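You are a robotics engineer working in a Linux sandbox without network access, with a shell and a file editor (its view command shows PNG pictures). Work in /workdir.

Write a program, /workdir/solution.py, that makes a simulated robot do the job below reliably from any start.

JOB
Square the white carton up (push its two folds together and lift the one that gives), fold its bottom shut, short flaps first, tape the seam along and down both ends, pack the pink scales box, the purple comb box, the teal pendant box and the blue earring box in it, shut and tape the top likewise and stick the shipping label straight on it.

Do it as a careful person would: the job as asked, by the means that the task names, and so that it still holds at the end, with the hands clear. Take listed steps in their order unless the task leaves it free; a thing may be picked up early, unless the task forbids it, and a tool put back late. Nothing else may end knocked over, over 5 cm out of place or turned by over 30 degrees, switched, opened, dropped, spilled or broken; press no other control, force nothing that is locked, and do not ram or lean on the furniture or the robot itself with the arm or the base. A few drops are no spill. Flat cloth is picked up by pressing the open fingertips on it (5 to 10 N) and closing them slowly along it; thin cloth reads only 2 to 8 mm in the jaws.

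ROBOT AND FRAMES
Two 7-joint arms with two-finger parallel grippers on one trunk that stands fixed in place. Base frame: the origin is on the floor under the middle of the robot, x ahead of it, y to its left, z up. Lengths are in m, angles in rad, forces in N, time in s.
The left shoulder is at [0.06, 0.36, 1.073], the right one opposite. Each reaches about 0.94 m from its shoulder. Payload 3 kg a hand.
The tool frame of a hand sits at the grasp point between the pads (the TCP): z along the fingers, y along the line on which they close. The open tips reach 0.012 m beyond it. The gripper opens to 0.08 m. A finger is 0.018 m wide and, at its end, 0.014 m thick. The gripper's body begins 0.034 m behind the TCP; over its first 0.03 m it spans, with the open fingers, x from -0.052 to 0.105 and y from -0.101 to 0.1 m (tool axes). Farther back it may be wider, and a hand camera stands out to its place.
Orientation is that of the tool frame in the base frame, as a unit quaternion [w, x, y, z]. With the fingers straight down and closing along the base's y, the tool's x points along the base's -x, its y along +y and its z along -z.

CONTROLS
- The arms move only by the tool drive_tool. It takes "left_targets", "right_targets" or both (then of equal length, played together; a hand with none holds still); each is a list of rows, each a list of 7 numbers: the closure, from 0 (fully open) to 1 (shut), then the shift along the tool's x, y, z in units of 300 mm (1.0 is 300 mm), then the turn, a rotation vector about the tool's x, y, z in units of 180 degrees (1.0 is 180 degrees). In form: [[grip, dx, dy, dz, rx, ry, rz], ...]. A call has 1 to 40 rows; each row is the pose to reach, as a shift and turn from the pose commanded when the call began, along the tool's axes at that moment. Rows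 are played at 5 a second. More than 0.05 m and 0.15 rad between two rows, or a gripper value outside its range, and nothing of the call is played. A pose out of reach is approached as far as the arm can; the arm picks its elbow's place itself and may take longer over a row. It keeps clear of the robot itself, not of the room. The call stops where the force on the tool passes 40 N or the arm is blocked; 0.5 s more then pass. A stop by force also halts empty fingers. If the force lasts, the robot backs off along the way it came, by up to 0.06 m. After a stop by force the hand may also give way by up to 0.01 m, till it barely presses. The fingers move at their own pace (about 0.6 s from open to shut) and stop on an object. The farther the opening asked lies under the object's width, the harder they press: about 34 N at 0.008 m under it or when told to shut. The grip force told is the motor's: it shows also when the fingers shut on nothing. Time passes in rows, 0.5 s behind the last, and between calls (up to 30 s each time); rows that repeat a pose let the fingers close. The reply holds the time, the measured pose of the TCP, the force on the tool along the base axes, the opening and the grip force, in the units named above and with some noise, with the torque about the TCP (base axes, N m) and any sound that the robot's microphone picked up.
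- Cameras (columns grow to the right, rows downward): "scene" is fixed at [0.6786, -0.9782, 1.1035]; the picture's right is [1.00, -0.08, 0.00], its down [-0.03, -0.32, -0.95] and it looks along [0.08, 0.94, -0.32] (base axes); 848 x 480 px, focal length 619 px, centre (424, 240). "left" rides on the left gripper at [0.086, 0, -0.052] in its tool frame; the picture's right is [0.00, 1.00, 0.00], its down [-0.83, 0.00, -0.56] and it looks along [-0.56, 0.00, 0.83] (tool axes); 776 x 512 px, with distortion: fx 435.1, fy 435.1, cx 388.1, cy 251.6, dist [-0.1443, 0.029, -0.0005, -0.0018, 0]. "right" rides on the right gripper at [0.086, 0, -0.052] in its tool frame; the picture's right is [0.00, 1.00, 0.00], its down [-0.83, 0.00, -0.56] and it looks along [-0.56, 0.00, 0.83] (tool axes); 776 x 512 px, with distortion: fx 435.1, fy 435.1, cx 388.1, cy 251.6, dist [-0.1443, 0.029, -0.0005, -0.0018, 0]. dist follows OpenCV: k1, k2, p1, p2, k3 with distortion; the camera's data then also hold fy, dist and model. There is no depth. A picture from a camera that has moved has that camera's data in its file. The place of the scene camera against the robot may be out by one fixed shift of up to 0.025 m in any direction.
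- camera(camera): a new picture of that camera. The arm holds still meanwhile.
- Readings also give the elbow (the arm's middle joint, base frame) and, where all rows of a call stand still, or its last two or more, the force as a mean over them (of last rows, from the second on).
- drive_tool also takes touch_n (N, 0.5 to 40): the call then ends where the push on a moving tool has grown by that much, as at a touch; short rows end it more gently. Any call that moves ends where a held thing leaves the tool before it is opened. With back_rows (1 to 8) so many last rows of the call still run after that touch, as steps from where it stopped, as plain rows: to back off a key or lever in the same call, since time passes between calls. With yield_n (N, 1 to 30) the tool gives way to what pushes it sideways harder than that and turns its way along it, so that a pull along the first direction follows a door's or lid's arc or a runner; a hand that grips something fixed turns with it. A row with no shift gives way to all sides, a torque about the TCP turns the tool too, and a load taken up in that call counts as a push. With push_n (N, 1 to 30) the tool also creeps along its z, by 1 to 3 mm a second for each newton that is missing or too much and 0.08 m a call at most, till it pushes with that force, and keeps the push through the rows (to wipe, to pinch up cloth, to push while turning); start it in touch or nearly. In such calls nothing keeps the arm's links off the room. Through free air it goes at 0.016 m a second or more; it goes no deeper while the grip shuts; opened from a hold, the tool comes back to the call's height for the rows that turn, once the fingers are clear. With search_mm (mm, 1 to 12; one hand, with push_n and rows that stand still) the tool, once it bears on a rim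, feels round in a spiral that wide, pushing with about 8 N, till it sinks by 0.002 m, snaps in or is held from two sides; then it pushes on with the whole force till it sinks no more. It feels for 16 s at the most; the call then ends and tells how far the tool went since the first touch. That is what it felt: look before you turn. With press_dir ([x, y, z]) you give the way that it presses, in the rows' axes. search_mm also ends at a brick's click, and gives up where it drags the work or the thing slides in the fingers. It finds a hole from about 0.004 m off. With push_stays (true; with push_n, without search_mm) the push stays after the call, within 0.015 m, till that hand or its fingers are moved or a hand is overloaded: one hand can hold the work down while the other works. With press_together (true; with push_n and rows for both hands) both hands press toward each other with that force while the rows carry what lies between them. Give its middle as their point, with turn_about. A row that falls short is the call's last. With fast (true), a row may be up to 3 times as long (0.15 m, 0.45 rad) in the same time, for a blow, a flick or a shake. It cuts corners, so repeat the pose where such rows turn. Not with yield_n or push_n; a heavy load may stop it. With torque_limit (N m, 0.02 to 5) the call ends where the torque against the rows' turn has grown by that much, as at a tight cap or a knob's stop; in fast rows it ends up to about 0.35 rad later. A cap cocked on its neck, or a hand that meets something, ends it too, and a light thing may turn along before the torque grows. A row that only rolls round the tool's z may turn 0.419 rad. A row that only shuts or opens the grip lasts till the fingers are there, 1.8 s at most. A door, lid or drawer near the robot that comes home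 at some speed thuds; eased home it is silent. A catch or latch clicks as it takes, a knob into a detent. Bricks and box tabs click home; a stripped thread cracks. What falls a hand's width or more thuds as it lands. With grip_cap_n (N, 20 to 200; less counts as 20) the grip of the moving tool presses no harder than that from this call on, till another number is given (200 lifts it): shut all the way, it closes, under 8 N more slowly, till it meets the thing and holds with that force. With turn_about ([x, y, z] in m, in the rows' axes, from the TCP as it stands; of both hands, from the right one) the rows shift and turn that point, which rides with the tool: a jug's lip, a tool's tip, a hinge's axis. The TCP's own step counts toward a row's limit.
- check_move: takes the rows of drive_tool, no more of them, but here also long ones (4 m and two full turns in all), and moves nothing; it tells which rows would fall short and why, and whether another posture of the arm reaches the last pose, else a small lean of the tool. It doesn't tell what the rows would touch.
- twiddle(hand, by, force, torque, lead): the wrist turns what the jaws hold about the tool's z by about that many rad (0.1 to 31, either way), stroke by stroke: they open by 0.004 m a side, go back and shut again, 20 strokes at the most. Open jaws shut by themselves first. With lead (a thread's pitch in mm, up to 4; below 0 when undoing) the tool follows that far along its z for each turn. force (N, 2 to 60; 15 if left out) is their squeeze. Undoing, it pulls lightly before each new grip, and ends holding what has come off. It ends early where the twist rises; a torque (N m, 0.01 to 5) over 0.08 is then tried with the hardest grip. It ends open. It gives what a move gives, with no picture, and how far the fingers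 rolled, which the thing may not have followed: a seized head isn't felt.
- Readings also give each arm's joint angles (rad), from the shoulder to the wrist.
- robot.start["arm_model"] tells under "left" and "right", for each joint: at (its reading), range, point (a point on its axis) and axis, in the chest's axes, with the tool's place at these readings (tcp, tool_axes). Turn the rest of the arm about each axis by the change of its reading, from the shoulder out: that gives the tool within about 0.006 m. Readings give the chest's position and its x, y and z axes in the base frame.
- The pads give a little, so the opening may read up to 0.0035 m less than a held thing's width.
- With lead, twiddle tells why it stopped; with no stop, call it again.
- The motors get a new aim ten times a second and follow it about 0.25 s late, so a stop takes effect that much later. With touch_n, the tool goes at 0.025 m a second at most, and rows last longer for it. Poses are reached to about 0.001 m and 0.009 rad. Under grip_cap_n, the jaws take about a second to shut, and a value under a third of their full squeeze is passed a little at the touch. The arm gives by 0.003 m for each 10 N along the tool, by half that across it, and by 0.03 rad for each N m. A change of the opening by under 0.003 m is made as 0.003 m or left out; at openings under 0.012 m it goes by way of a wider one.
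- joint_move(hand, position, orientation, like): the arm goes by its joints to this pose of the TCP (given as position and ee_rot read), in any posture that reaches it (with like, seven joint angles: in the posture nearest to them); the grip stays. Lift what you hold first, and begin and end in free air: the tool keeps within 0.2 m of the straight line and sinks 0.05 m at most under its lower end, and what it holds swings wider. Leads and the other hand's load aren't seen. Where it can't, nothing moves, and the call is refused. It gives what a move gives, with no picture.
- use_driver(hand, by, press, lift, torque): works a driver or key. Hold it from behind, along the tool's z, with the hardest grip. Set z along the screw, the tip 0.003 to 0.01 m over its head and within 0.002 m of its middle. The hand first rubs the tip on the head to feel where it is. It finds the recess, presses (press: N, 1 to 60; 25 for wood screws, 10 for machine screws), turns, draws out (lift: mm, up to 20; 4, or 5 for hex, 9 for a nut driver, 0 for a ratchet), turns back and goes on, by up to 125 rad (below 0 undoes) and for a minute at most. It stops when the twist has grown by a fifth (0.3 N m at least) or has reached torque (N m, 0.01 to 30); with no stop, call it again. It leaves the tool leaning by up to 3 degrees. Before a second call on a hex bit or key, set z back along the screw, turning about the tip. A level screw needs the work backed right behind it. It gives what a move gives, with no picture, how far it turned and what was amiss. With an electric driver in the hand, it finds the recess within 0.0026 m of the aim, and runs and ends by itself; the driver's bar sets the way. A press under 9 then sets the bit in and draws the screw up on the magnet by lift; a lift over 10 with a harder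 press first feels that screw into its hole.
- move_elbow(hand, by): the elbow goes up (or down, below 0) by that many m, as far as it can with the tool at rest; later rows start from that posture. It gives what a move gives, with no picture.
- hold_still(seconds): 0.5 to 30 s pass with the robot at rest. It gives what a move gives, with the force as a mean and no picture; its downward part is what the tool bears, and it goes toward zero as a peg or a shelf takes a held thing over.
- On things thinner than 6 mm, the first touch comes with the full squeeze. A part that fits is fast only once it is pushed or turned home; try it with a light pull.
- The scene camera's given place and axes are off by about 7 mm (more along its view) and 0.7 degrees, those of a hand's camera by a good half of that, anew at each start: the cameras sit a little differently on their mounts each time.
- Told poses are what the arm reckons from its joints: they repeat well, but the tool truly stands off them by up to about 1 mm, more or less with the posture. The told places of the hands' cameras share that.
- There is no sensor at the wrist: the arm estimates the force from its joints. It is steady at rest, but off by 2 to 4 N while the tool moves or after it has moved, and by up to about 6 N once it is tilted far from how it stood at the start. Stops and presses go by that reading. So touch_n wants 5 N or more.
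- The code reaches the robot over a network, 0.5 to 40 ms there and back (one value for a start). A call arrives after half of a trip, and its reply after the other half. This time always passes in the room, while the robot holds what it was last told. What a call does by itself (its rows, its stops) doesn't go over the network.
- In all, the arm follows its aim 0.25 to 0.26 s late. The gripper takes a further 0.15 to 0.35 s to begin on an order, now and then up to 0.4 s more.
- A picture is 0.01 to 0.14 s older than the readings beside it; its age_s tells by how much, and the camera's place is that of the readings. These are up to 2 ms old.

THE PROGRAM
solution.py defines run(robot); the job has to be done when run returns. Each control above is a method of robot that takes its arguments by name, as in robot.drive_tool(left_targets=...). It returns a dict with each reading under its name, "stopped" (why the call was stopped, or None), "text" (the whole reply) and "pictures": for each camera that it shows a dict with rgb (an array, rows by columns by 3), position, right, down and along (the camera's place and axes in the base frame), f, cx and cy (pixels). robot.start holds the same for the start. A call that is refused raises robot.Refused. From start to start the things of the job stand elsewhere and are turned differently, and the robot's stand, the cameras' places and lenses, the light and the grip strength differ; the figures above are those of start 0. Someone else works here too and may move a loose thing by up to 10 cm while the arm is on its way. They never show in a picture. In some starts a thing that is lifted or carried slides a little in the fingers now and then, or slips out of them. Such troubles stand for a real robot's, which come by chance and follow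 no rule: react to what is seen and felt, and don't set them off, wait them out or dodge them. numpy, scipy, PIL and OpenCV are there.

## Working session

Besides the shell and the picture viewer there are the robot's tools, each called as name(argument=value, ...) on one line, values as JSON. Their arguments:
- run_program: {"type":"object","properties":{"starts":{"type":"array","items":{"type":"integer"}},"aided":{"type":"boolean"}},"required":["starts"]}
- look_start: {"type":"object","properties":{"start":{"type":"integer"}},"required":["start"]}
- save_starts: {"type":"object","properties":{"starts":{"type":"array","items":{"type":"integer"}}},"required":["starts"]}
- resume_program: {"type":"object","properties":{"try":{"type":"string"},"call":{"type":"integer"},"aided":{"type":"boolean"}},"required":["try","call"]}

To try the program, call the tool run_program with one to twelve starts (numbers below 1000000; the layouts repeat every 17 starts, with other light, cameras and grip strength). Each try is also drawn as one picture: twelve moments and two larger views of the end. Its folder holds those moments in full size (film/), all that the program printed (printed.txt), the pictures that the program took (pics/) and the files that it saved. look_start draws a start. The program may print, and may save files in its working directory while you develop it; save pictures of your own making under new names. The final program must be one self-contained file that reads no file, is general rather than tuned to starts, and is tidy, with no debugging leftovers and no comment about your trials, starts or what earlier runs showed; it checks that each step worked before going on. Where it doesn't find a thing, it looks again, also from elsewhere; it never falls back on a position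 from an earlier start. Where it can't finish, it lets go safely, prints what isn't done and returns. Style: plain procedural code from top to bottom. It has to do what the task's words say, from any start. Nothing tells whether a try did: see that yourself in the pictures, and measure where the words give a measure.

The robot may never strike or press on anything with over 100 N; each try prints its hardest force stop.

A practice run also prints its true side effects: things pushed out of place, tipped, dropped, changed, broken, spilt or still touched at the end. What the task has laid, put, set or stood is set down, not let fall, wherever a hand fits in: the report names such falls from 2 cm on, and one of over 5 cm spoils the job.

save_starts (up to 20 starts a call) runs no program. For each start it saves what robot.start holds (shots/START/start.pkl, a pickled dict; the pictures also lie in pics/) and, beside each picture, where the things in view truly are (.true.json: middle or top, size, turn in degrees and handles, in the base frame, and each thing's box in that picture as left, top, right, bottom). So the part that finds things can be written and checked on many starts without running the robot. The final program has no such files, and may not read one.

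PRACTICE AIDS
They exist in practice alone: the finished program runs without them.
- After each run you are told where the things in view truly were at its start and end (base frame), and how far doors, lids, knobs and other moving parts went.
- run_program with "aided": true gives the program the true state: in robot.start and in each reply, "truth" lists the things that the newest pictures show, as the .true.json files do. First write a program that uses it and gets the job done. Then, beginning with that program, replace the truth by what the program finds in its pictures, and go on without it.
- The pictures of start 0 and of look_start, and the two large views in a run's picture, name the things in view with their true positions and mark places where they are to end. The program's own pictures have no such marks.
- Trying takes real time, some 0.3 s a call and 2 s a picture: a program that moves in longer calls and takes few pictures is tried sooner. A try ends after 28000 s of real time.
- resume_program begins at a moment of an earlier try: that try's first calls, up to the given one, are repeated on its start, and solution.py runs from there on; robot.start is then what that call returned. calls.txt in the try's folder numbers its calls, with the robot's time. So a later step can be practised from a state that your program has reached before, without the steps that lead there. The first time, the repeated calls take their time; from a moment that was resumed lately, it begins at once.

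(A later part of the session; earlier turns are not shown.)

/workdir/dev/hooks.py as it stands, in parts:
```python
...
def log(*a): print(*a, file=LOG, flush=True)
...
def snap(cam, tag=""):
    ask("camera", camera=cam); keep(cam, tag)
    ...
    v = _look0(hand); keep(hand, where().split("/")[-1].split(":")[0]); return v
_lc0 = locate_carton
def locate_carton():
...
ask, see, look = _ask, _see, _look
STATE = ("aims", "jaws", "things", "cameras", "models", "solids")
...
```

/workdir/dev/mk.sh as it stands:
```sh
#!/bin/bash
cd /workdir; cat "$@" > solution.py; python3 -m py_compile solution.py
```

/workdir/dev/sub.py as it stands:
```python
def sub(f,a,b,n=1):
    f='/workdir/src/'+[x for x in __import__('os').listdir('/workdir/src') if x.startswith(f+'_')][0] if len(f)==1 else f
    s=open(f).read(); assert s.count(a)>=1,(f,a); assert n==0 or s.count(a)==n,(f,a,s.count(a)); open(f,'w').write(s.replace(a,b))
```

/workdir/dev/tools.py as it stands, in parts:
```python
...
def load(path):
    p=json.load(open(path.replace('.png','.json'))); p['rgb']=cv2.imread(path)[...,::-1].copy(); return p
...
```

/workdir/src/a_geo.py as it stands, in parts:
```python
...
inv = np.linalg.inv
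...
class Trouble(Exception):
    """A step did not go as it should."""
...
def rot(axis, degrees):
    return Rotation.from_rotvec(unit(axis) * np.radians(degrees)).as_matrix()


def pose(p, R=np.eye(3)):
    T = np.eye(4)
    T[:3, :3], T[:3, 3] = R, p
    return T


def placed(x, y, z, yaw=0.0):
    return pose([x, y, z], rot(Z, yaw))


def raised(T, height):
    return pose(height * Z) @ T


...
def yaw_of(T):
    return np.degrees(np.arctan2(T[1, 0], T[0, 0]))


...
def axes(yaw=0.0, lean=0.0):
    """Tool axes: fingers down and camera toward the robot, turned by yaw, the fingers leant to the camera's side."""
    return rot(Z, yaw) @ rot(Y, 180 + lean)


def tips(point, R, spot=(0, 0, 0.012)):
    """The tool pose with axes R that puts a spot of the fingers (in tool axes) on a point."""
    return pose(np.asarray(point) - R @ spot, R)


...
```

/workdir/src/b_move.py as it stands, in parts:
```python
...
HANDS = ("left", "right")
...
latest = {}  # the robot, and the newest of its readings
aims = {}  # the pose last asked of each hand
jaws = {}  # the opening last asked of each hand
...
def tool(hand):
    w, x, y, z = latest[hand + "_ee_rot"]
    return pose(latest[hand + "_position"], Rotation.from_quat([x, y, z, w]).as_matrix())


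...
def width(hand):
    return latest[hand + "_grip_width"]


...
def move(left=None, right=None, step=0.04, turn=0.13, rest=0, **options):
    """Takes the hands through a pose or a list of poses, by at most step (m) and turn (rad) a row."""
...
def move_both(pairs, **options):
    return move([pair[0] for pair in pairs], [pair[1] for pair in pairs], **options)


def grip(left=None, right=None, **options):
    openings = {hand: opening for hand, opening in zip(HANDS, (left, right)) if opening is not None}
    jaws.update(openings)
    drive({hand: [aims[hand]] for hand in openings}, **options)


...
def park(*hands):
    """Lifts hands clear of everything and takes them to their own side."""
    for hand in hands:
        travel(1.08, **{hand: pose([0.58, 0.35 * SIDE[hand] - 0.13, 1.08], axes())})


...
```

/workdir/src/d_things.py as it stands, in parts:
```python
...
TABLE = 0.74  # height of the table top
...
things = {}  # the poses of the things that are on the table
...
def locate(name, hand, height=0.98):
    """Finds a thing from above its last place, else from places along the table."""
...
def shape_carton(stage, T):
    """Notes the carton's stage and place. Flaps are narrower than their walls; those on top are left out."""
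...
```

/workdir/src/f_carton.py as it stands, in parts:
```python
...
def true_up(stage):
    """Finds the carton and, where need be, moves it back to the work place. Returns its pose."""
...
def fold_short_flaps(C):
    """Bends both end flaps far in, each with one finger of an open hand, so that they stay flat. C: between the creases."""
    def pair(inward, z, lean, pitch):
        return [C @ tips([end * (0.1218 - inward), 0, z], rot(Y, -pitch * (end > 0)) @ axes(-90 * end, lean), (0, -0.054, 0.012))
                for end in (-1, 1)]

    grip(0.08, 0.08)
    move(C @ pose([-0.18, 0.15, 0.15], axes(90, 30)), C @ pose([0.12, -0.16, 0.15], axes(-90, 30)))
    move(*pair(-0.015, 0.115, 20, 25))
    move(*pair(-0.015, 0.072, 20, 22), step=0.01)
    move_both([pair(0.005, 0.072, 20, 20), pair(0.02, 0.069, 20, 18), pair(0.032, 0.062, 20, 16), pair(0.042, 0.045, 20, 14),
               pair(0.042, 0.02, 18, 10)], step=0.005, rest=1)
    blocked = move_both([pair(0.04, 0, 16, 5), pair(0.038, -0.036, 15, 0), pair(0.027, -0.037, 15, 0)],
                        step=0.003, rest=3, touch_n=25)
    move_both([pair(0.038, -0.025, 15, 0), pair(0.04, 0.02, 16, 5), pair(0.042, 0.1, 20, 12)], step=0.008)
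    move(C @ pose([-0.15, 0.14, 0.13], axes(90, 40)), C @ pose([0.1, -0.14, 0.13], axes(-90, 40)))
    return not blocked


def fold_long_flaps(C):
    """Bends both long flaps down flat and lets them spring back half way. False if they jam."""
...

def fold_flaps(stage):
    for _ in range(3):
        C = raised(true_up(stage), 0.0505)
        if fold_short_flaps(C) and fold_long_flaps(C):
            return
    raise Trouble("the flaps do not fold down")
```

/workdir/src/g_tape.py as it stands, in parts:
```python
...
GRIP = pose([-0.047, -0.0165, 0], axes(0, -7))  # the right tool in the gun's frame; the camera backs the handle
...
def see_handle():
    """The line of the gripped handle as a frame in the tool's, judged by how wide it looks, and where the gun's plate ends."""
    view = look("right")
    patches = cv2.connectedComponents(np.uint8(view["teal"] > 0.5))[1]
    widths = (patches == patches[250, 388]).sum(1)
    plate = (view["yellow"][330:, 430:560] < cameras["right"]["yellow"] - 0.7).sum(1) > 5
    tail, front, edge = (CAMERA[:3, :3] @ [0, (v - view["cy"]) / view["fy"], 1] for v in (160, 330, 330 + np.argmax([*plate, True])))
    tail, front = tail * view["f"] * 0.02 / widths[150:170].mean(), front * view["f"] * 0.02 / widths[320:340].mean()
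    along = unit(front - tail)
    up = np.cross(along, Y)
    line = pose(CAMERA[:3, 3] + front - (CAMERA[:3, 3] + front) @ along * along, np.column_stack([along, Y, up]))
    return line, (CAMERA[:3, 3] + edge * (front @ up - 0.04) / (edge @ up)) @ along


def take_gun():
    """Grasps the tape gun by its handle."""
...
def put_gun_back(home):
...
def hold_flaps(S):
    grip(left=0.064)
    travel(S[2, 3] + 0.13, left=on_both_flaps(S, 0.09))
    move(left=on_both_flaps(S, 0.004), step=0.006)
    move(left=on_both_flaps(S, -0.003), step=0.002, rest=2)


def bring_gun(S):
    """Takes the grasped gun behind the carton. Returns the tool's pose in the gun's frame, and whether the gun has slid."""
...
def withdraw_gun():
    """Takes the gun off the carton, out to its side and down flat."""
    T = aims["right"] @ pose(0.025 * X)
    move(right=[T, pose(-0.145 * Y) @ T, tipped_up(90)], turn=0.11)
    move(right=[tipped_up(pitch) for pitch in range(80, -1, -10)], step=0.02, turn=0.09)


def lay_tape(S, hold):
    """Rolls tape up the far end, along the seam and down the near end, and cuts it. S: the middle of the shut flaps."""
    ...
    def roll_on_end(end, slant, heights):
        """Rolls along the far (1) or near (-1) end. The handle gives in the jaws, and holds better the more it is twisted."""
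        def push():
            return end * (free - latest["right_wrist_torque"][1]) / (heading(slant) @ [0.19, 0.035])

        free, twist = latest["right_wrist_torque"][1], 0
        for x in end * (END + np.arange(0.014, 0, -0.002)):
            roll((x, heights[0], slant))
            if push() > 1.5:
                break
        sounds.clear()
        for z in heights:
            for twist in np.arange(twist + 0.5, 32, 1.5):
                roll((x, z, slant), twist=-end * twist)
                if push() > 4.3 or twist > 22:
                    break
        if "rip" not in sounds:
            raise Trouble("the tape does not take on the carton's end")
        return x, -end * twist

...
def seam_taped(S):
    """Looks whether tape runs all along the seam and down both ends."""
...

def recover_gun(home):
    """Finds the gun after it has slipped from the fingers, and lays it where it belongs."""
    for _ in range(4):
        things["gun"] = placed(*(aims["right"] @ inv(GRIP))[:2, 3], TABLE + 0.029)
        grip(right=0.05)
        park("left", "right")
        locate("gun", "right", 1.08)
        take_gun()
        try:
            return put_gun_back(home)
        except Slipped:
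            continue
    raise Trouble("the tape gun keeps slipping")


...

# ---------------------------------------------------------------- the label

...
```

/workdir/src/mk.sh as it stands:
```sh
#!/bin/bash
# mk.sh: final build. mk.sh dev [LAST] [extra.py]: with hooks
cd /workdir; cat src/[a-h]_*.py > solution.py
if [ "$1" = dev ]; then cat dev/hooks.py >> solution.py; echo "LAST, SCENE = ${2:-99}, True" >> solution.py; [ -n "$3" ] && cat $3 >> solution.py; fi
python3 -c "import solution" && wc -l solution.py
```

View /workdir/dev/m.jpg

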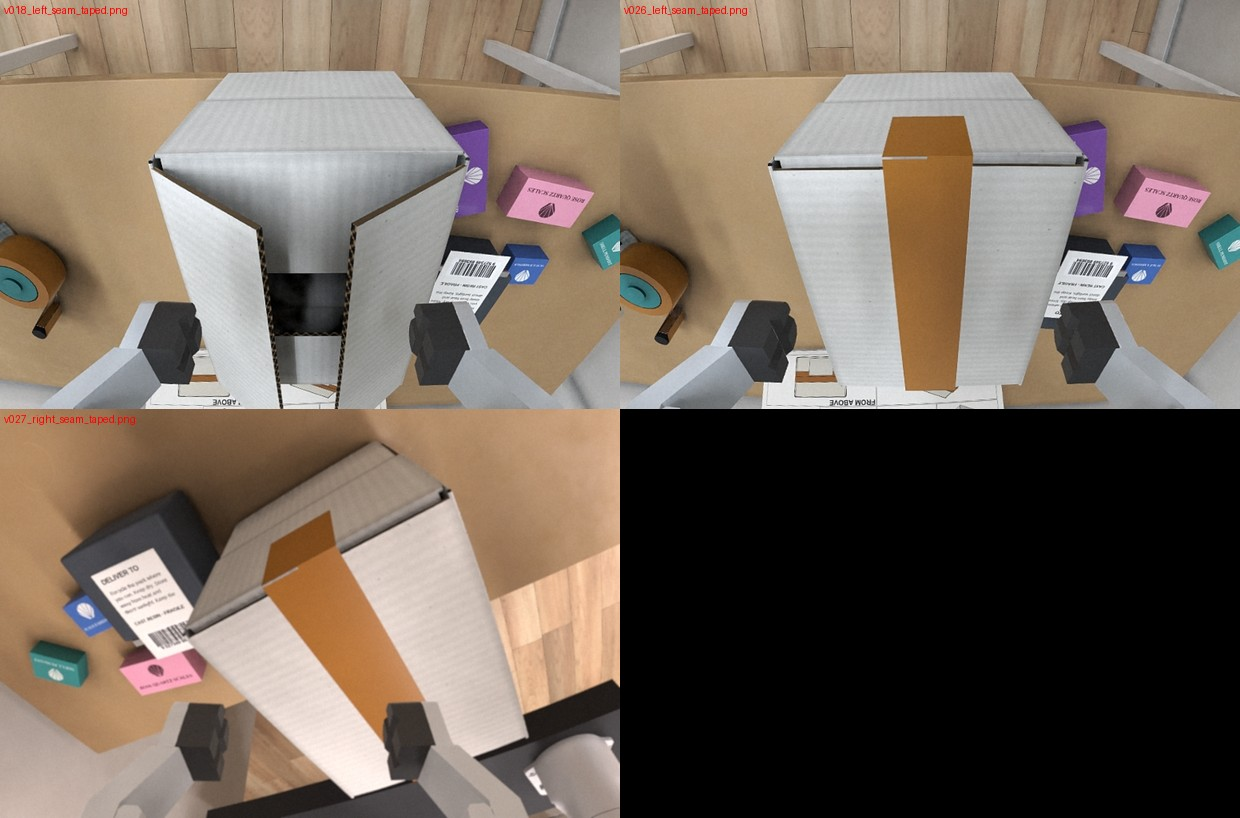

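```bash
cd /workdir; tail -32 runs/059_start3/log.txt | cut -c1-260; echo ------; grep -A60 "STEP 2" runs/059_start13/log.txt | cut -c1-230
```

```text
     = gun[.853 -.455 .769] y9.0 t0
   pic v025_right_see_handle
   handle [ -2.   0. -17.] 0.125 plate 15 [-47.  17.   5.]
128 t269 tape_seam/bring_gun:983 r[808, -479, 792] F[-2, 0, -5] w22 e-37,118
     = gun[.852 -.455 .787] y9.0 t7
129 t278 tape_seam/bring_gun:984 r[723, -429, 957] F[0, 0, -6] w22 e-42,124
     = gun[.741 -.438 .906] y-87.0 t72
130 t280 tape_seam/bring_gun:984 r[724, -435, 963] F[0, 1, -3] w22 e-46,120
     = gun[.741 -.424 .912] y89.0 t95
131 t283 tape_seam/bring_gun:985 r[808, -143, 980] F[0, -2, -4] w22 e-35,119
     = gun[.83 -.131 .931] y56.0 t96
     = C[.644 -.054 .877] y-179.0 t90 Bb=89 fb=89 lb=90 lw=90 rb=90
   pic v026_right_see_handle
   handle [ -2.   0. -10.] 0.223 plate 19 [-48.  18.  18.]
133 t285 lay_tape/roll:1005 r[808, -150, 1070] F[-1, -2, -4] w22 e-35,124
     = gun[.83 -.144 1.019] y1.0 t90
134 t286 lay_tape/settle:176 r[810, -151, 1071] F[0, 0, -5] w22 e-35,124
     = gun[.832 -.144 1.02] y-1.0 t90
135 t288 bear/roll:1005 r[797, -151, 1071] F[4, 0, -4] w22 e-34,125
     = C[.643 -.054 .877] y-179.0 t90 Bb=89 fb=89 lb=90 lw=90 rb=90; gun[.819 -.144 1.021] y0.0 t90
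136 t289 bear/roll:1005 r[795, -151, 1071] F[5, -1, -3] w22 e-34,125
     = gun[.818 -.144 1.021] y-1.0 t90
137 t293 lay_tape/roll:1005 r[794, -151, 1117] F[3, -1, -5] w22 e-34,127
     = gun[.817 -.144 1.068] y0.0 t90
138 t295 tape_seam/withdraw_gun:993 r[759, -361, 1059] F[-1, -2, 0] w24 e-42,125 heard: thud stops so far: 1, the hardest at 40 N stopped in row 10 (right hand): the force on the tool passed its limit at 40 N (the readings are from after the stop); the command
     = C[.643 -.054 .877] y-179.0 t90 Bb=86 fb=86 lb=90 lw=90 rb=90; gun[.767 -.433 .769] y174.0 t178
TROUBLE the arm stopped: stopped in row 10 (right hand): the force on the tool passed its limit at 40 N (the readings are from after the stop); the commanded pose is now the measured one [('<lambda>', 1170), ('tape_seam', 1087), ('withdraw_gun', 993), ('move',
[[-1.281, -1.429, 1.628, 1.66, 1.335, 1.065, 0.236], [-0.178, 0.756, -0.192, 1.318, 1.386, 1.815, 0.963]] [[0.049, 0.0358, 1.113], [0.3278, -0.4241, 1.2479]]
   pic v027_scene_trouble
     = gun[.767 -.433 .769] y174.0 t179
   pic v028_left_trouble
   pic v029_right_trouble
------
#### STEP 2 fold the bottom shut at call 64 t139 real 155
   pic v010_scene_step2
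66 t141 locate_carton/tuck_elbow:182 l[694, 24, 927] F[2, 3, -1] w70 e36,123 r[696, -300, 926] F[4, 2, -6] w70 e-46,123 left hand out of reach, approached as far as the arm can: row 1
67 t142 locate_carton/travel:187 l[644, 142, 930] F[0, 3, 1] w70 e40,128 r[646, -418, 930] F[4, 2, -6] w70 e-50,125
     = C[.644 -.051 .876] y-180.0 t90 
68 t144 travel/settle:176 r[645, -418, 931] F[5, 2, -7] w70 e-50,125
     = C[.644 -.051 .876] y-180.0 t90 lw=90
   pic v011_left_locate_carton
   pic v012_right_locate_carton
   carton seen [ 0.6409 -0.1399] -0.5
71 t145 fold_short_flaps/grip:168 l[644, 142, 930] F[1, 3, 2] w80 e40,128 r[645, -418, 931] F[5, 2, -7] w80 e-50,125
72 t148 fold_flaps/fold_short_flaps:871 l[462, 12, 1076] F[3, 0, -1] w80 e32,140 r[760, -301, 1077] F[3, 1, -3] w80 e-37,131
73 t151 fold_flaps/fold_short_flaps:872 l[450, -133, 1052] F[0, 2, -1] w80 e11,127 r[822, -146, 1076] F[2, 1, -4] w80 e-31,130
74 t152 fold_flaps/fold_short_flaps:873 l[450, -134, 1010] F[0, 2, 3] w80 e10,126 r[824, -146, 1030] F[2, 2, -4] w80 e-31,128
75 t158 fold_flaps/fold_short_flaps:874 l[509, -134, 961] F[3, 2, 6] w80 e7,123 r[772, -145, 972] F[-1, 3, 4] w80 e-30,129
     = C[.644 -.05 .876] y-180.0 t90 lb=60 lw=88 rb=60
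76 t164 fold_flaps/fold_short_flaps:876 l[494, -134, 901] F[7, 1, -1] w80 e6,120 r[788, -144, 900] F[-3, 1, -2] w80 e-29,123
     = C[.632 -.05 .876] y-179.0 t90 lb=163 lw=93 rb=154
77 t169 fold_flaps/fold_short_flaps:878 l[507, -134, 1038] F[0, 1, -2] w80 e9,126 r[772, -146, 1050] F[2, 2, -3] w80 e-31,131
     = C[.634 -.052 .876] y-177.0 t90 lb=88 lw=92 rb=82
78 t170 fold_flaps/fold_short_flaps:879 l[492, 2, 1055] F[2, 0, -1] w80 e16,133 r[740, -282, 1058] F[4, 2, -4] w80 e-38,132
79 t171 fold_long_flaps/grip:168 l[492, 2, 1056] F[2, 0, -1] w50 e16,133 r[740, -282, 1058] F[4, 2, -4] w50 e-38,132
80 t173 fold_flaps/fold_long_flaps:891 l[616, -29, 995] F[1, 2, 0] w50 e14,128 r[665, -251, 995] F[2, 1, -6] w50 e-40,133
81 t176 fold_flaps/fold_long_flaps:894 l[620, -64, 990] F[1, 8, 0] w50 e13,127 r[668, -217, 991] F[1, -4, -2] w50 e-39,133 TOUCH
     = C[.647 -.053 .876] y-179.0 t90 Bb=21 fb=22 lb=88 lw=90 rb=83
82 t179 fold_flaps/fold_long_flaps:897 l[616, -37, 993] F[2, 0, -2] w50 e14,128 r[665, -243, 994] F[3, 1, -4] w50 e-39,133
     = C[.647 -.053 .876] y-179.0 t90 Bb=8 fb=8 lb=88 lw=90 rb=82
83 t181 locate_carton/travel:187 l[640, 138, 929] F[2, 0, 0] w50 e20,123 r[640, -418, 930] F[4, 2, -7] w50 e-49,125
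     = C[.647 -.053 .876] y-179.0 t90 Bb=8 fb=8 lb=88 rb=82
84 t182 travel/settle:176 l[641, 140, 930] F[2, 1, -1] w50 e20,124
85 t183 travel/settle:176 r[641, -420, 930] F[4, 3, -7] w50 e-49,125
   pic v013_left_locate_carton
     = C[.647 -.053 .876] y-179.0 t90 Bb=8 fb=8 lw=90 rb=82
   pic v014_right_locate_carton
   carton seen [ 0.6453 -0.1409] 0.2
88 t185 fold_short_flaps/grip:168 l[641, 140, 930] F[0, 2, -2] w80 e20,123 r[641, -420, 930] F[3, 3, -7] w80 e-49,125
89 t187 fold_flaps/fold_short_flaps:871 l[466, 9, 1077] F[0, 0, 0] w80 e14,130 r[767, -301, 1076] F[2, 3, -4] w80 e-37,130
90 t189 fold_flaps/fold_short_flaps:872 l[455, -137, 1053] F[1, 3, 0] w80 e10,126 r[826, -145, 1075] F[2, 2, -3] w80 e-30,130
91 t190 fold_flaps/fold_short_flaps:873 l[455, -137, 1010] F[2, 0, 0] w80 e9,124 r[828, -144, 1029] F[2, 2, -3] w80 e-30,128
92 t196 fold_flaps/fold_short_flaps:874 l[511, -138, 958] F[0, 1, -1] w80 e6,121 r[776, -144, 967] F[2, 2, -2] w80 e-30,129
     = C[.648 -.054 .876] y-179.0 t90 Bb=6 fb=8 lw=90 rb=82
93 t200 fold_flaps/fold_short_flaps:876 l[510, -137, 919] F[3, 1, 1] w80 e6,119 r[784, -141, 934] F[1, 0, 0] w80 e-30,125 TOUCH
     = C[.649 -.053 .876] y-179.0 t90 Bb=6 fb=8 lw=88 rb=126
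94 t205 fold_flaps/fold_short_flaps:878 l[512, -138, 1036] F[2, 2, -2] w80 e8,124 r[775, -144, 1048] F[0, 1, -2] w80 e-30,131
     = C[.645 -.054 .876] y-179.0 t90 Bb=6 fb=8 lw=88 rb=82
95 t206 fold_flaps/fold_short_flaps:879 l[496, -3, 1055] F[0, 1, -1] w80 e14,131 r[745, -280, 1057] F[2, 2, -5] w80 e-37,132
96 t209 locate_carton/travel:187 l[645, 138, 926] F[0, 3, 0] w80 e20,123 r[645, -421, 932] F[3, 2, -6] w80 e-49,125
97 t210 travel/settle:176 l[646, 139, 930] F[3, 2, 0] w80 e20,123
98 t211 travel/settle:176 r[645, -421, 930] F[4, 2, -5] w80 e-49,125
   pic v015_left_locate_carton
   pic v016_right_locate_carton
   carton seen [ 0.6416 -0.1418] 0.4
101 t212 fold_short_flaps/grip:168 l[646, 139, 930] F[1, 2, 1] w80 e20,123 r[645, -421, 930] F[4, 2, -6] w80 e-49,125
102 t214 fold_flaps/fold_short_flaps:871 l[461, 8, 1076] F[0, 1, -1] w80 e14,130 r[762, -301, 1076] F[3, 1, -3] w80 e-37,131
103 t217 fold_flaps/fold_short_flaps:872 l[449, -139, 1052] F[0, 4, -1] w80 e10,125 r[822, -146, 1075] F[1, 2, -3] w80 e-30,130
104 t219 fold_flaps/fold_short_flaps:873 l[450, -138, 1009] F[-1, 2, 0] w80 e9,125 r[822, -144, 1030] F[2, 2, -4] w80 e-30,128
105 t224 fold_flaps/fold_short_flaps:874 l[506, -139, 957] F[-2, 0, 2] w80 e7,122 r[771, -145, 967] F[1, 2, -1] w80 e-30,129
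     = C[.645 -.054 .876] y-179.0 t90 Bb=5 fb=8 lw=88 rb=82
106 t229 fold_flaps/fold_short_flaps:876 l[505, -138, 919] F[1, 1, 1] w80 e6,119 r[779, -143, 933] F[1, 2, 0] w80 e-30,125 TOUCH
     = C[.644 -.054 .876] y-179.0 t90 Bb=4 fb=8 lw=88 rb=127
107 t233 fold_flaps/fold_short_flaps:878 l[508, -140, 1036] F[1, 2, -2] w80 e8,124 r[771, -144, 1048] F[2, 2, -4] w80 e-30,131
```

```bash
cd /workdir; cat > dev/x.py <<'EOF'
def fold_short_flaps(C):
    def pair(inward, z, lean, pitch):
        return [C @ tips([end * (0.1218 - inward), 0, z], rot(Y, -pitch * (end > 0)) @ axes(-90 * end, lean), (0, -0.054, 0.012))
                for end in (-1, 1)]
    grip(0.08, 0.08)
    move(C @ pose([-0.18, 0.15, 0.15], axes(90, 30)), C @ pose([0.12, -0.16, 0.15], axes(-90, 30)))
    move(*pair(-0.015, 0.115, 20, 25))
    move(*pair(-0.015, 0.072, 20, 22), step=0.01)
    move_both([pair(0.005, 0.072, 20, 20), pair(0.02, 0.069, 20, 18), pair(0.032, 0.062, 20, 16), pair(0.042, 0.045, 20, 14),
               pair(0.042, 0.02, 18, 10)], step=0.005, rest=1)
    blocked = move_both([pair(0.04, 0, 16, 5), pair(0.038, -0.036, 15, 0), pair(0.032, -0.037, 15, 0)], step=0.003, rest=1, touch_n=25)
    def up():
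        move_both([pair(0.038, -0.025, 15, 0), pair(0.04, 0.02, 16, 5)], step=0.008, rest=3); snap("scene", "u")
    def down(i):
        move_both([pair(0.04, 0, 16, 5), pair(0.038, -0.036, 15, 0), pair(i, -0.037, 15, 0)], step=0.003, rest=2, touch_n=25)
    up(); down(0.032); ask("hold_still", seconds=6); up()
    for i in (0.027, 0.023, 0.019):
        down(i); up()
    move_both([pair(0.042, 0.1, 20, 12)], step=0.008)
    move(C @ pose([-0.15, 0.14, 0.13], axes(90, 40)), C @ pose([0.1, -0.14, 0.13], axes(-90, 40)))
    return not blocked
EOF
src/mk.sh dev 3 dev/x.py
```

```text
1335 solution.py
```

resume_program(try="059_start13", call=64, aided=true)

```text
start 13: the program ran to its end; ended at 230 s after 36 calls; force stops 0; side effects: none; picture: runs/073_start13/film.png
truly, at the start (base frame, m): white carton middle [0.725, -0.165, 0.742], turned -90.0 degrees; pink scales box middle [0.59, 0.014, 0.756], turned 118.0 degrees; white carton inside top [0.68, -0.165, 0.828], turned -90.0 degrees; purple comb box middle [0.746, 0.038, 0.752], turned 99.0 degrees; teal pendant box middle [0.628, 0.268, 0.754], turned -136.0 degrees; blue earring box middle [0.609, 0.157, 0.755], turned -46.0 degrees; shipping label middle [0.83, 0.07, 0.815], turned -90.0 degrees; white carton back bottom flap middle [0.631, -0.335, 0.752], turned to 0.0 degrees (shut 90.0, open 0.0); white carton back wall middle [0.725, -0.335, 0.752], turned to 178.0 degrees (shut 90.0, open 0.0); white carton right bottom flap middle [0.635, -0.37, 0.745], turned to -0.0 degrees (shut 90.0, open 0.0); white carton front bottom flap middle [0.631, -0.165, 0.742], turned to 0.0 degrees (shut 90.0, open 0.0); white carton right wall middle [0.725, -0.371, 0.745],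 turned to 2.0 degrees (shut 90.0, open 0.0); white carton left bottom flap middle [0.635, -0.13, 0.749], turned to 0.0 degrees (shut 90.0, open 0.0); label feeder middle [0.856, 0.07, 0.777], turned -90.0 degrees; white carton left wall middle [0.725, -0.13, 0.749], turned to 2.0 degrees (shut 90.0, open 0.0); white carton back top flap middle [0.819, -0.335, 0.752], turned to 0.0 degrees (shut 90.0, open 0.0)
truly, at the end (base frame, m): white carton middle [0.637, -0.053, 0.876], turned -179.0 degrees; pink scales box middle [0.61, 0.069, 0.756], turned 147.0 degrees; purple comb box middle [0.746, 0.038, 0.752], turned 99.0 degrees; teal pendant box middle [0.628, 0.268, 0.754], turned -136.0 degrees; blue earring box middle [0.609, 0.157, 0.755], turned -46.0 degrees; shipping label middle [0.83, 0.07, 0.815], turned -90.0 degrees; white carton back bottom flap middle [0.644, -0.196, 0.957], turned to 45.4 degrees (shut 90.0, open 0.0); white carton front bottom flap middle [0.637, -0.082, 0.958], turned to 43.6 degrees (shut 90.0, open 0.0); white carton back wall middle [0.644, -0.226, 0.876], turned to 88.2 degrees (shut 90.0, open 0.0); white carton left bottom flap middle [0.72, -0.14, 0.915], turned to 101.6 degrees (shut 90.0, open 0.0); white carton right bottom flap middle [0.562, -0.139, 0.918], turned to 97.6 degrees (shut 90.0, open 0.0); white carton left wall middle [0.763, -0.138, 0.876], turned to 91.8 degrees (shut 90.0, open 0.0); white carton right wall middle [0.519, -0.141, 0.876], turned to 91.8 degrees (shut 90.0, open 0.0); white carton back top flap middle [0.644, -0.225, 0.783], turned to 1.0 degrees (shut 90.0, open 0.0); white carton front top flap middle [0.637, -0.053, 0.783], turned to 0.0 degrees (shut 90.0, open 0.0); white carton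 left top flap middle [0.762, -0.138, 0.787], turned to 0.1 degrees (shut 90.0, open 0.0)
truly, parts that move: white carton back bottom flap turns from 90 (shut) to 0 (open) degrees: 0 at the start, -1.5 to 88.7 on the way, 45.4 at the end; white carton back wall turns from 90 (shut) to 0 (open) degrees: 178 at the start, 45.5 to 178 on the way, 88.2 at the end; white carton right bottom flap turns from 90 (shut) to 0 (open) degrees: -0 at the start, -0 to 171.4 on the way, 97.6 at the end; white carton front bottom flap turns from 90 (shut) to 0 (open) degrees: 0 at the start, -1.1 to 85.5 on the way, 43.6 at the end; white carton right wall turns from 90 (shut) to 0 (open) degrees: 2 at the start, 2 to 134.5 on the way, 91.8 at the end; white carton left bottom flap turns from 90 (shut) to 0 (open) degrees: 0 at the start, 0 to 172 on the way, 101.6 at the end; white carton left wall turns from 90 (shut) to 0 (open) degrees: 2 at the start, 2 to 134.5 on the way, 91.8 at the end; white carton back top flap turns from 90 (shut) to 0 (open) degrees: 0 at the start, 0 to 1 on the way, 1 at the end
```

```bash
cd /workdir; cat runs/073_start13/log.txt | cut -c1-190
```

```text
#### STEP 2 fold the bottom shut at call 64 t139 real 0
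     = C[.644 -.051 .876] y-180.0 t90 lw=90; pink[.61 .069 .756] y147.0 t0; purple[.746 .038 .752] y99.0 t0; teal[.628 .268 .754] y-136.0 t0; blue[.609 .157 .755] y-46.0 t0; label[.83 .07 .8
   pic v001_scene_step2
66 t141 locate_carton/tuck_elbow:183 l[695, 25, 1080] F[0, 1, 0] T-0.52 w69.7 e40,128
67 t144 locate_carton/tuck_elbow:186 l[645, 142, 1080] F[3, 3, 0] T-0.16 w69.7 e28,134 r[696, -300, 926] F[4, 3, -7] T-0.17 w70.4 e-46,123
68 t146 locate_carton/travel:192 l[645, 142, 929] F[0, 3, -1] T-0.37 w69.7 e25,127 r[646, -418, 930] F[4, 2, -6] T-0.06 w70.4 e-50,125
     = C[.644 -.051 .876] y-180.0 t90 ; gun[.733 -.576 .769] y2.0 t0
69 t147 travel/settle:177 l[644, 142, 931] F[1, 2, -2] T-0.34 w69.7 e25,127
   pic v002_left_locate_carton
     = C[.644 -.051 .876] y-180.0 t90 lw=90
   pic v003_right_locate_carton
   carton seen [ 0.6405 -0.1391] -0.9
72 t149 fold_short_flaps/grip:169 l[644, 142, 931] F[1, 1, -1] T-0.34 w79.6 e25,127 r[646, -418, 930] F[3, 2, -6] T-0.06 w79.9 e-50,125
73 t151 fold_flaps/fold_short_flaps:1320 l[463, 14, 1078] F[3, 2, -2] T0.27 w79.6 e37,140 r[760, -301, 1078] F[4, 2, -4] T0.31 w79.9 e-37,131
74 t153 fold_flaps/fold_short_flaps:1321 l[451, -132, 1055] F[2, 2, -1] T0.31 w79.6 e24,137 r[822, -146, 1076] F[1, 2, -5] T-0.09 w79.9 e-31,130
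75 t154 fold_flaps/fold_short_flaps:1322 l[451, -133, 1011] F[0, 0, 0] T-0.06 w79.6 e22,136 r[824, -146, 1030] F[1, 2, -3] T-0.11 w79.9 e-31,129
76 t160 fold_flaps/fold_short_flaps:1323 l[509, -133, 962] F[-1, 0, 7] T-0.46 w79.6 e17,132 r[772, -144, 971] F[2, 0, 3] T0.55 w79.9 e-30,129
     = C[.644 -.05 .876] y-180.0 t90 lb=61 lw=88 rb=60
77 t166 fold_flaps/fold_short_flaps:1325 l[500, -133, 903] F[7, 1, 2] T0.17 w79.9 e14,130 r[784, -144, 902] F[-2, 1, 0] T0.25 w79.9 e-29,123
     = C[.643 -.051 .876] y-180.0 t90 lb=155 lw=88 rb=149
78 t168 fold_short_flaps/up:1327 l[505, -134, 960] F[1, 0, -2] T0.08 w79.6 e16,132 r[776, -144, 964] F[2, 1, -3] T0.13 w79.9 e-30,127
     = C[.635 -.051 .876] y-178.0 t90 lb=81 lw=92 rb=78
   pic v004_scene_u
80 t174 fold_short_flaps/down:1329 l[498, -133, 903] F[7, 1, 2] T0.19 w79.9 e14,130 r[784, -143, 901] F[-4, 2, 0] T0.10 w79.9 e-29,123
     = C[.63 -.051 .876] y-177.0 t90 lb=153 lw=94 rb=148
81 t181 fold_flaps/fold_short_flaps:1330 l[498, -133, 903] F[7, 1, 2] T0.18 w79.9 e14,130 r[784, -144, 901] F[-3, 2, 0] T0.08 w79.9 e-29,123
82 t184 fold_short_flaps/up:1327 l[505, -134, 959] F[1, 1, -2] T0.20 w79.6 e16,132 r[776, -144, 963] F[2, 1, -3] T0.22 w79.9 e-30,127
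     = C[.634 -.052 .876] y-176.0 t90 lb=92 lw=92 rb=90
   pic v005_scene_u
84 t190 fold_short_flaps/down:1329 l[494, -133, 902] F[6, 0, 0] T-0.01 w79.9 e14,130 r[789, -144, 900] F[-1, 1, -2] T0.37 w79.9 e-29,123
     = C[.628 -.052 .877] y-177.0 t90 lb=163 lw=94 rb=154
85 t193 fold_short_flaps/up:1327 l[505, -134, 959] F[0, 0, 0] T-0.11 w79.6 e16,132 r[777, -144, 963] F[1, 2, -2] T0.18 w79.9 e-30,127
     = C[.633 -.052 .876] y-176.0 t90 lb=95 lw=92 rb=91
   pic v006_scene_u
87 t199 fold_short_flaps/down:1329 l[490, -132, 902] F[7, 1, 0] T0.05 w79.9 e14,130 r[793, -144, 900] F[-2, 1, -2] T0.27 w79.9 e-29,122
     = C[.627 -.052 .877] y-177.0 t90 lb=172 lw=94 rb=156
88 t202 fold_short_flaps/up:1327 l[505, -134, 959] F[0, 1, -1] T-0.04 w79.6 e16,132 r[776, -144, 964] F[3, 1, -3] T0.19 w79.9 e-30,127
     = C[.632 -.053 .876] y-176.0 t90 lb=99 lw=92 rb=93
   pic v007_scene_u
90 t209 fold_short_flaps/down:1329 l[486, -133, 902] F[7, 1, -2] T0.15 w79.9 e15,131 r[797, -145, 900] F[-4, 1, -2] T0.12 w79.9 e-29,122
     = C[.637 -.052 .878] y-177.0 t90 lb=172 lw=90 rb=171
91 t212 fold_short_flaps/up:1327 l[505, -134, 960] F[1, 1, -1] T0.09 w79.6 e16,132 r[776, -144, 964] F[1, 2, -2] T0.03 w79.9 e-30,128
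     = C[.635 -.053 .876] y-176.0 t90 lb=102 lw=89 rb=98
   pic v008_scene_u
93 t215 fold_flaps/fold_short_flaps:1333 l[507, -133, 1040] F[1, 0, -2] T0.19 w79.6 e20,135 r[772, -145, 1049] F[1, 1, -2] T-0.06 w79.9 e-31,131
94 t216 fold_flaps/fold_short_flaps:1334 l[493, 3, 1058] F[-1, 0, 0] T-0.33 w79.6 e34,139 r[739, -281, 1057] F[2, 1, -3] T0.06 w79.9 e-38,132
95 t218 fold_long_flaps/grip:169 l[493, 3, 1058] F[-1, 0, 0] T-0.32 w49.6 e34,139 r[739, -281, 1057] F[2, 1, -3] T0.03 w50.0 e-38,132
96 t219 fold_flaps/fold_long_flaps:899 l[618, -28, 995] F[1, 0, 0] T-0.14 w49.6 e20,132 r[665, -250, 996] F[3, 0, -5] T0.05 w50.0 e-39,133
97 t223 fold_flaps/fold_long_flaps:902 l[618, -79, 983] F[2, 9, 4] T-0.24 w49.6 e18,130 r[666, -198, 983] F[5, -5, -1] T0.17 w49.6 e-38,133
     = C[.637 -.052 .876] y-179.0 t90 Bb=41 fb=39 lb=102 lw=92 rb=98
98 t227 fold_flaps/fold_long_flaps:902 l[616, -104, 944] F[1, 1, 5] T-0.26 w49.6 e16,128 r[666, -174, 944] F[3, 2, 0] T0.19 w50.0 e-37,132
     = C[.637 -.053 .876] y-179.0 t90 Bb=89 fb=86 lb=102 lw=92 rb=98
99 t230 fold_flaps/fold_long_flaps:905 l[618, -33, 996] F[-1, 2, -1] T-0.37 w49.6 e20,132 r[665, -244, 995] F[3, 1, -6] T0.13 w50.0 e-39,133
     = C[.637 -.053 .876] y-179.0 t90 Bb=45 fb=44 lb=102 lw=92 rb=98
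   pic v009_scene_end
DONE real 97
```

```bash
cd /workdir
PYTHONPATH=dev python3 - <<'EOF'
from sub import sub
sub('f','''    blocked = move_both([pair(0.04, 0, 16, 5), pair(0.038, -0.036, 15, 0), pair(0.027, -0.037, 15, 0)],
                        step=0.003, rest=3, touch_n=25)
''','''    blocked = move_both([pair(0.04, 0, 16, 5), pair(0.038, -0.036, 15, 0), pair(0.028, -0.037, 15, 0)], step=0.003, touch_n=25)
    ask("hold_still", seconds=3)  # the creases take a set
''')
sub('f','''def fold_flaps(stage):
    for _ in range(3):
        C = raised(true_up(stage), 0.0505)
        if fold_short_flaps(C) and fold_long_flaps(C):
            return
''','''def spread_long_flaps(C):
    """Bends both long flaps back upright, so that the hands fit between them again."""
    grip(0.02, 0.02)
    for y, z, step in ((0.13, 0.15, 0.04), (0.045, 0.12, 0.04), (0.045, 0.068, 0.01), (0.09, 0.068, 0.005), (0.075, 0.15, 0.01)):
        move(*(C @ tips([-0.03 * side, side * y, z], axes(side * 90, 35)) for side in (1, -1)), step=step, rest=2)


def fold_flaps(stage):
    for attempt in range(3):
        if attempt:
            spread_long_flaps(raised(true_up(stage), 0.0505))
        C = raised(true_up(stage), 0.0505)
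        if fold_short_flaps(C) and fold_long_flaps(C):
            return
''')
sub('g','''if push() > 4.3 or twist > 22:''','''if twist > 22 or (push() > 4.3 and (end < 0 or "rip" in sounds)):''')
sub('g','''widths[150:170].mean(), front * view["f"] * 0.02 / widths[320:340].mean()''','''np.median(widths[150:170]), front * view["f"] * 0.02 / np.median(widths[320:340])''')
s=open('src/g_tape.py').read()
a=s.index('def recover_gun'); b=s.index('# ---------------------------------------------------------------- the label')
new='''def return_gun(home):
    """Lays the gun where it belongs. Where it has slipped from the fingers, finds it and takes it up again."""
    for _ in range(6):
        try:
            grip(right=0)
            if width("right") < 0.015:
                things["gun"] = placed(*(aims["right"] @ inv(GRIP))[:2, 3], TABLE + 0.029)
                grip(right=0.05)
                move(right=aims["right"] @ pose(-0.05 * Z))
                park("left", "right")
                locate("gun", "right", 1.08)
                take_gun()
            if aims["right"][2, 2] > -0.9:
                withdraw_gun()
            return put_gun_back(home)
        except Trouble as trouble:
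            print(f"The tape gun is not back yet, because {trouble}.")
    print("Not done: lay the tape gun back.")


def tape_seam(stage):
    shape_carton(stage, things["carton"])
    S, home = raised(true_up(stage), 0.0535), None
    for attempt in range(7):
        hold_flaps(S)
        take_gun()
        home = things["gun"] if home is None else home
        try:
            hold, slid = bring_gun(S)
            if not slid or attempt > 1:
                lay_tape(S, hold)
        except Trouble as trouble:
            print(f"Taping once more, because {trouble}.")
        return_gun(home)
        park("left")
        S = raised(true_up(stage), 0.0535)
        if seam_taped(S):
            return
    raise Trouble("the seam could not be taped")


'''
open('src/g_tape.py','w').write(s[:a]+new+s[b:])
EOF
cat > dev/x.py <<'EOF'
def run(robot):
    latest.update(robot.start, robot=robot)
    for hand in HANDS: aims[hand], jaws[hand] = tool(hand), 0.05
    with open("/workdir/runs/059_start13/ck.pkl", "rb") as fh:
        for _ in range(3): e = pickle.load(fh)
    for k in STATE[2:]: globals()[k].update(e[k])
    spread_long_flaps(raised(true_up("standing"), 0.0505)); snap("scene", "a")
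    fold_flaps("standing"); snap("scene", "b")
EOF
src/mk.sh dev 3 dev/x.py
```

```text
1330 solution.py
```

resume_program(try="059_start13", call=82, aided=true)

```text
start 13: the program ran to its end; ended at 248 s after 31 calls; force stops 0; side effects: none; picture: runs/074_start13/film.png
truly, at the start (base frame, m): white carton middle [0.725, -0.165, 0.742], turned -90.0 degrees; pink scales box middle [0.59, 0.014, 0.756], turned 118.0 degrees; white carton inside top [0.68, -0.165, 0.828], turned -90.0 degrees; purple comb box middle [0.746, 0.038, 0.752], turned 99.0 degrees; teal pendant box middle [0.628, 0.268, 0.754], turned -136.0 degrees; blue earring box middle [0.609, 0.157, 0.755], turned -46.0 degrees; shipping label middle [0.83, 0.07, 0.815], turned -90.0 degrees; white carton back bottom flap middle [0.631, -0.335, 0.752], turned to 0.0 degrees (shut 90.0, open 0.0); white carton back wall middle [0.725, -0.335, 0.752], turned to 178.0 degrees (shut 90.0, open 0.0); white carton right bottom flap middle [0.635, -0.37, 0.745], turned to -0.0 degrees (shut 90.0, open 0.0); white carton front bottom flap middle [0.631, -0.165, 0.742], turned to 0.0 degrees (shut 90.0, open 0.0); white carton right wall middle [0.725, -0.371, 0.745], turned to 2.0 degrees (shut 90.0, open 0.0); white carton left bottom flap middle [0.635, -0.13, 0.749], turned to 0.0 degrees (shut 90.0, open 0.0); label feeder middle [0.856, 0.07, 0.777], turned -90.0 degrees; white carton left wall middle [0.725, -0.13, 0.749], turned to 2.0 degrees (shut 90.0, open 0.0); white carton back top flap middle [0.819, -0.335, 0.752], turned to 0.0 degrees (shut 90.0, open 0.0)
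truly, at the end (base frame, m): white carton middle [0.647, -0.056, 0.876], turned 180.0 degrees; pink scales box middle [0.61, 0.069, 0.756], turned 147.0 degrees; purple comb box middle [0.746, 0.038, 0.752], turned 99.0 degrees; teal pendant box middle [0.628, 0.268, 0.754], turned -136.0 degrees; blue earring box middle [0.609, 0.157, 0.755], turned -46.0 degrees; shipping label middle [0.83, 0.07, 0.815], turned -90.0 degrees; white carton back bottom flap middle [0.653, -0.199, 0.957], turned to 45.7 degrees (shut 90.0, open 0.0); white carton front bottom flap middle [0.647, -0.086, 0.958], turned to 44.3 degrees (shut 90.0, open 0.0); white carton back wall middle [0.653, -0.23, 0.876], turned to 87.9 degrees (shut 90.0, open 0.0); white carton right bottom flap middle [0.571, -0.141, 0.921], turned to 92.6 degrees (shut 90.0, open 0.0); white carton left bottom flap middle [0.729, -0.145, 0.921], turned to 92.8 degrees (shut 90.0, open 0.0); white carton right wall middle [0.528, -0.142, 0.876], turned to 92.1 degrees (shut 90.0, open 0.0); white carton left wall middle [0.772, -0.143, 0.876], turned to 92.1 degrees (shut 90.0, open 0.0); white carton back top flap middle [0.653, -0.229, 0.783], turned to 0.7 degrees (shut 90.0, open 0.0); white carton front top flap middle [0.647, -0.056, 0.783], turned to 0.6 degrees (shut 90.0, open 0.0); white carton right top flap middle [0.528, -0.142, 0.787], turned to 0.4 degrees (shut 90.0, open 0.0)
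truly, parts that move: white carton back bottom flap turns from 90 (shut) to 0 (open) degrees: 0 at the start, -17.1 to 89.1 on the way, 45.7 at the end; white carton back wall turns from 90 (shut) to 0 (open) degrees: 178 at the start, 85.3 to 178 on the way, 87.9 at the end; white carton right bottom flap turns from 90 (shut) to 0 (open) degrees: -0 at the start, -0 to 155.9 on the way, 92.6 at the end; white carton front bottom flap turns from 90 (shut) to 0 (open) degrees: 0 at the start, -16 to 86.5 on the way, 44.3 at the end; white carton right wall turns from 90 (shut) to 0 (open) degrees: 2 at the start, 2 to 94.7 on the way, 92.1 at the end; white carton left bottom flap turns from 90 (shut) to 0 (open) degrees: 0 at the start, 0 to 162.9 on the way, 92.8 at the end; white carton left wall turns from 90 (shut) to 0 (open) degrees: 2 at the start, 2 to 94.7 on the way, 92.1 at the end; white carton back top flap turns from 90 (shut) to 0 (open) degrees: 0 at the start, -0.2 to 0.7 on the way, 0.7 at the end
```

```bash
cd /workdir; cat runs/074_start13/log.txt | cut -c1-170
```

```text
1 t181 locate_carton/travel:192 l[646, 142, 930] F[2, 3, -2] T-0.53 w49.6 e20,123 r[644, -418, 931] F[4, 2, -7] T-0.17 w50.0 e-49,125
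     = C[.647 -.053 .876] y-179.0 t90 Bb=8 fb=8 lb=88 lw=90 rb=82; pink[.61 .069 .756] y147.0 t0; blue[.609 .157 .755] y-46.0 t0; gun[.733 -.576 .769] y2.0 t0
2 t182 travel/settle:177 r[646, -418, 930] F[4, 2, -6] T-0.04 w50.0 e-49,125
     = purple[.746 .038 .752] y99.0 t0; label[.83 .07 .815] y-90.0 t0
   pic v001_left_locate_carton
     = C[.647 -.053 .876] y-179.0 t90 Bb=8 fb=8 lw=90 rb=82
   pic v002_right_locate_carton
   carton seen [ 0.6452 -0.141 ] 0.3
5 t184 spread_long_flaps/grip:169 l[645, 142, 930] F[2, 3, -2] T-0.53 w19.7 e20,123 r[646, -418, 930] F[4, 2, -6] T-0.04 w20.1 e-49,125
6 t187 spread_long_flaps:913 l[614, -5, 1087] F[1, 2, -2] T0.02 w19.7 e13,129 r[676, -278, 1087] F[3, 2, -3] T0.14 w20.1 e-37,136
7 t188 spread_long_flaps:913 l[614, -89, 1057] F[0, 1, 0] T-0.15 w19.7 e10,126 r[675, -193, 1057] F[3, 0, -2] T0.10 w20.1 e-35,136
8 t190 spread_long_flaps:913 l[614, -89, 1004] F[2, 0, 0] T0.02 w19.7 e9,124 r[675, -193, 1005] F[3, 2, -2] T0.25 w20.1 e-35,135
9 t193 spread_long_flaps:913 l[614, -45, 1004] F[2, -3, 0] T-0.02 w19.7 e10,125 r[676, -236, 1004] F[0, 6, -1] T0.08 w20.1 e-36,135
     = C[.648 -.055 .876] y180.0 t90 Bb=-17 fb=-16 lw=90 rb=82
10 t196 spread_long_flaps:913 l[614, -59, 1087] F[1, 0, -2] T-0.02 w19.7 e12,127 r[676, -223, 1086] F[3, 2, -2] T0.24 w20.1 e-36,136
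     = C[.649 -.056 .876] y179.0 t90 Bb=-2 fb=-2 lw=90 rb=82
     = teal[.628 .268 .754] y-136.0 t0
   pic v003_scene_a
12 t197 locate_carton/tuck_elbow:183 l[614, -59, 1087] F[1, 0, -2] T-0.01 w19.7 e12,127
13 t201 locate_carton/tuck_elbow:186 l[646, 139, 1080] F[1, 4, 0] T-0.30 w19.7 e28,134 r[676, -223, 1086] F[4, 1, -2] T0.32 w20.1 e-36,136
14 t204 locate_carton/travel:192 l[645, 139, 930] F[2, 2, 0] T-0.40 w19.7 e25,127 r[646, -421, 930] F[2, 1, -5] T-0.18 w20.1 e-49,125
   pic v004_left_locate_carton
   pic v005_right_locate_carton
   carton seen [ 0.6456 -0.1438] -1.7
17 t207 fold_short_flaps/grip:169 l[645, 139, 930] F[2, 2, 0] T-0.40 w79.9 e25,127 r[646, -421, 930] F[3, 1, -5] T-0.17 w79.9 e-49,125
18 t210 fold_flaps/fold_short_flaps:879 l[470, 10, 1076] F[-1, 1, 0] T-0.18 w79.9 e36,140 r[761, -308, 1076] F[2, 1, -3] T0.07 w79.9 e-37,131
19 t212 fold_flaps/fold_short_flaps:880 l[455, -134, 1052] F[2, -1, -2] T0.23 w79.9 e24,137 r[827, -152, 1075] F[1, 1, -4] T-0.25 w79.9 e-30,130
20 t214 fold_flaps/fold_short_flaps:881 l[455, -134, 1009] F[2, 1, -2] T0.19 w79.9 e22,136 r[828, -152, 1030] F[1, 1, -4] T-0.05 w79.9 e-30,128
21 t219 fold_flaps/fold_short_flaps:882 l[513, -136, 957] F[-1, 2, 0] T-0.17 w79.9 e17,132 r[777, -151, 967] F[1, 0, -2] T0.06 w79.9 e-30,129
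22 t225 fold_flaps/fold_short_flaps:884 l[500, -136, 900] F[5, 1, -2] T0.03 w79.9 e15,130 r[792, -150, 900] F[-2, 2, -2] T0.20 w79.9 e-29,122
     = C[.639 -.056 .876] y-180.0 t90 Bb=-2 fb=-2 lw=95 rb=155
23 t229 fold_flaps/fold_short_flaps:885 l[500, -136, 900] F[6, 2, -2] T0.05 w79.9 e15,130 r[792, -150, 900] F[-2, 1, -2] T0.19 w79.9 e-29,122
     = C[.638 -.056 .876] y-180.0 t90 Bb=-2 fb=-2 lw=95 rb=156
24 t233 fold_flaps/fold_short_flaps:886 l[512, -136, 1037] F[1, 1, -5] T0.13 w79.9 e20,135 r[776, -151, 1049] F[2, 2, -4] T0.03 w79.9 e-31,131
     = C[.639 -.056 .876] y-178.0 t90 Bb=-2 fb=-2 lw=92 rb=94
25 t235 fold_flaps/fold_short_flaps:887 l[499, 0, 1056] F[0, 1, 0] T-0.05 w79.9 e33,139 r[742, -286, 1057] F[4, 2, -3] T0.15 w79.9 e-37,132
26 t236 fold_long_flaps/grip:169 l[499, 0, 1056] F[1, 2, -1] T0.01 w49.6 e33,139 r[742, -286, 1057] F[4, 2, -4] T0.15 w50.0 e-37,132
27 t238 fold_flaps/fold_long_flaps:899 l[624, -33, 994] F[1, 2, 2] T-0.24 w49.6 e21,132 r[668, -254, 995] F[4, 2, -6] T0.01 w50.0 e-39,133
28 t241 fold_flaps/fold_long_flaps:902 l[623, -84, 982] F[1, 9, 2] T-0.13 w49.6 e19,130 r[670, -204, 983] F[1, -5, -2] T0.03 w50.0 e-38,133
     = C[.647 -.055 .876] y180.0 t90 Bb=39 fb=42 lw=92 rb=93
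29 t245 fold_flaps/fold_long_flaps:902 l[622, -108, 944] F[2, 2, 5] T-0.01 w49.6 e17,128 r[670, -178, 943] F[4, 1, 1] T0.12 w50.0 e-36,132
     = C[.647 -.056 .876] y180.0 t90 Bb=89 fb=86 lw=92 rb=93
30 t248 fold_flaps/fold_long_flaps:905 l[624, -38, 994] F[0, 0, 1] T-0.24 w49.6 e21,131 r[668, -249, 995] F[4, 1, -4] T0.24 w50.0 e-39,133
     = C[.647 -.056 .876] y180.0 t90 Bb=46 fb=44 lw=92 rb=93
   pic v006_scene_b
```

```bash
cd /workdir
python3 - <<'EOF'
s=open('dev/hooks.py').read()
s=s.replace('''_lc0 = locate_carton''','''_refine0 = refine
def refine(views, model, *a):
    r = _refine0(views, model, *a)
    if sys._getframe(1).f_code.co_name == "<genexpr>": log("   fit %.2f" % r[1], r[0][:2, 3].round(4), "%.1f" % yaw_of(r[0]))
    return r
_print0 = print
def print(*a, **k):
    _print0(*a, **k)
    if "file" not in k: log("PRINT", *a)
_lc0 = locate_carton''')
open('dev/hooks.py','w').write(s)
EOF
cat dev/tr.sh; src/mk.sh dev
```

```text
#!/bin/bash
# tr.sh RUN [n]: lines before TROUBLE of each start of a run
cd /workdir; for d in runs/$1_*; do echo "== $d"; grep -v "pic v\|^     =" $d/log.txt | grep -B${2:-3} -E "^TROUBLE|^DONE" | cut -c1-${W:-260}; grep -a -A30 Traceback $d/printed.txt | tail -5; done
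1331 solution.py
```

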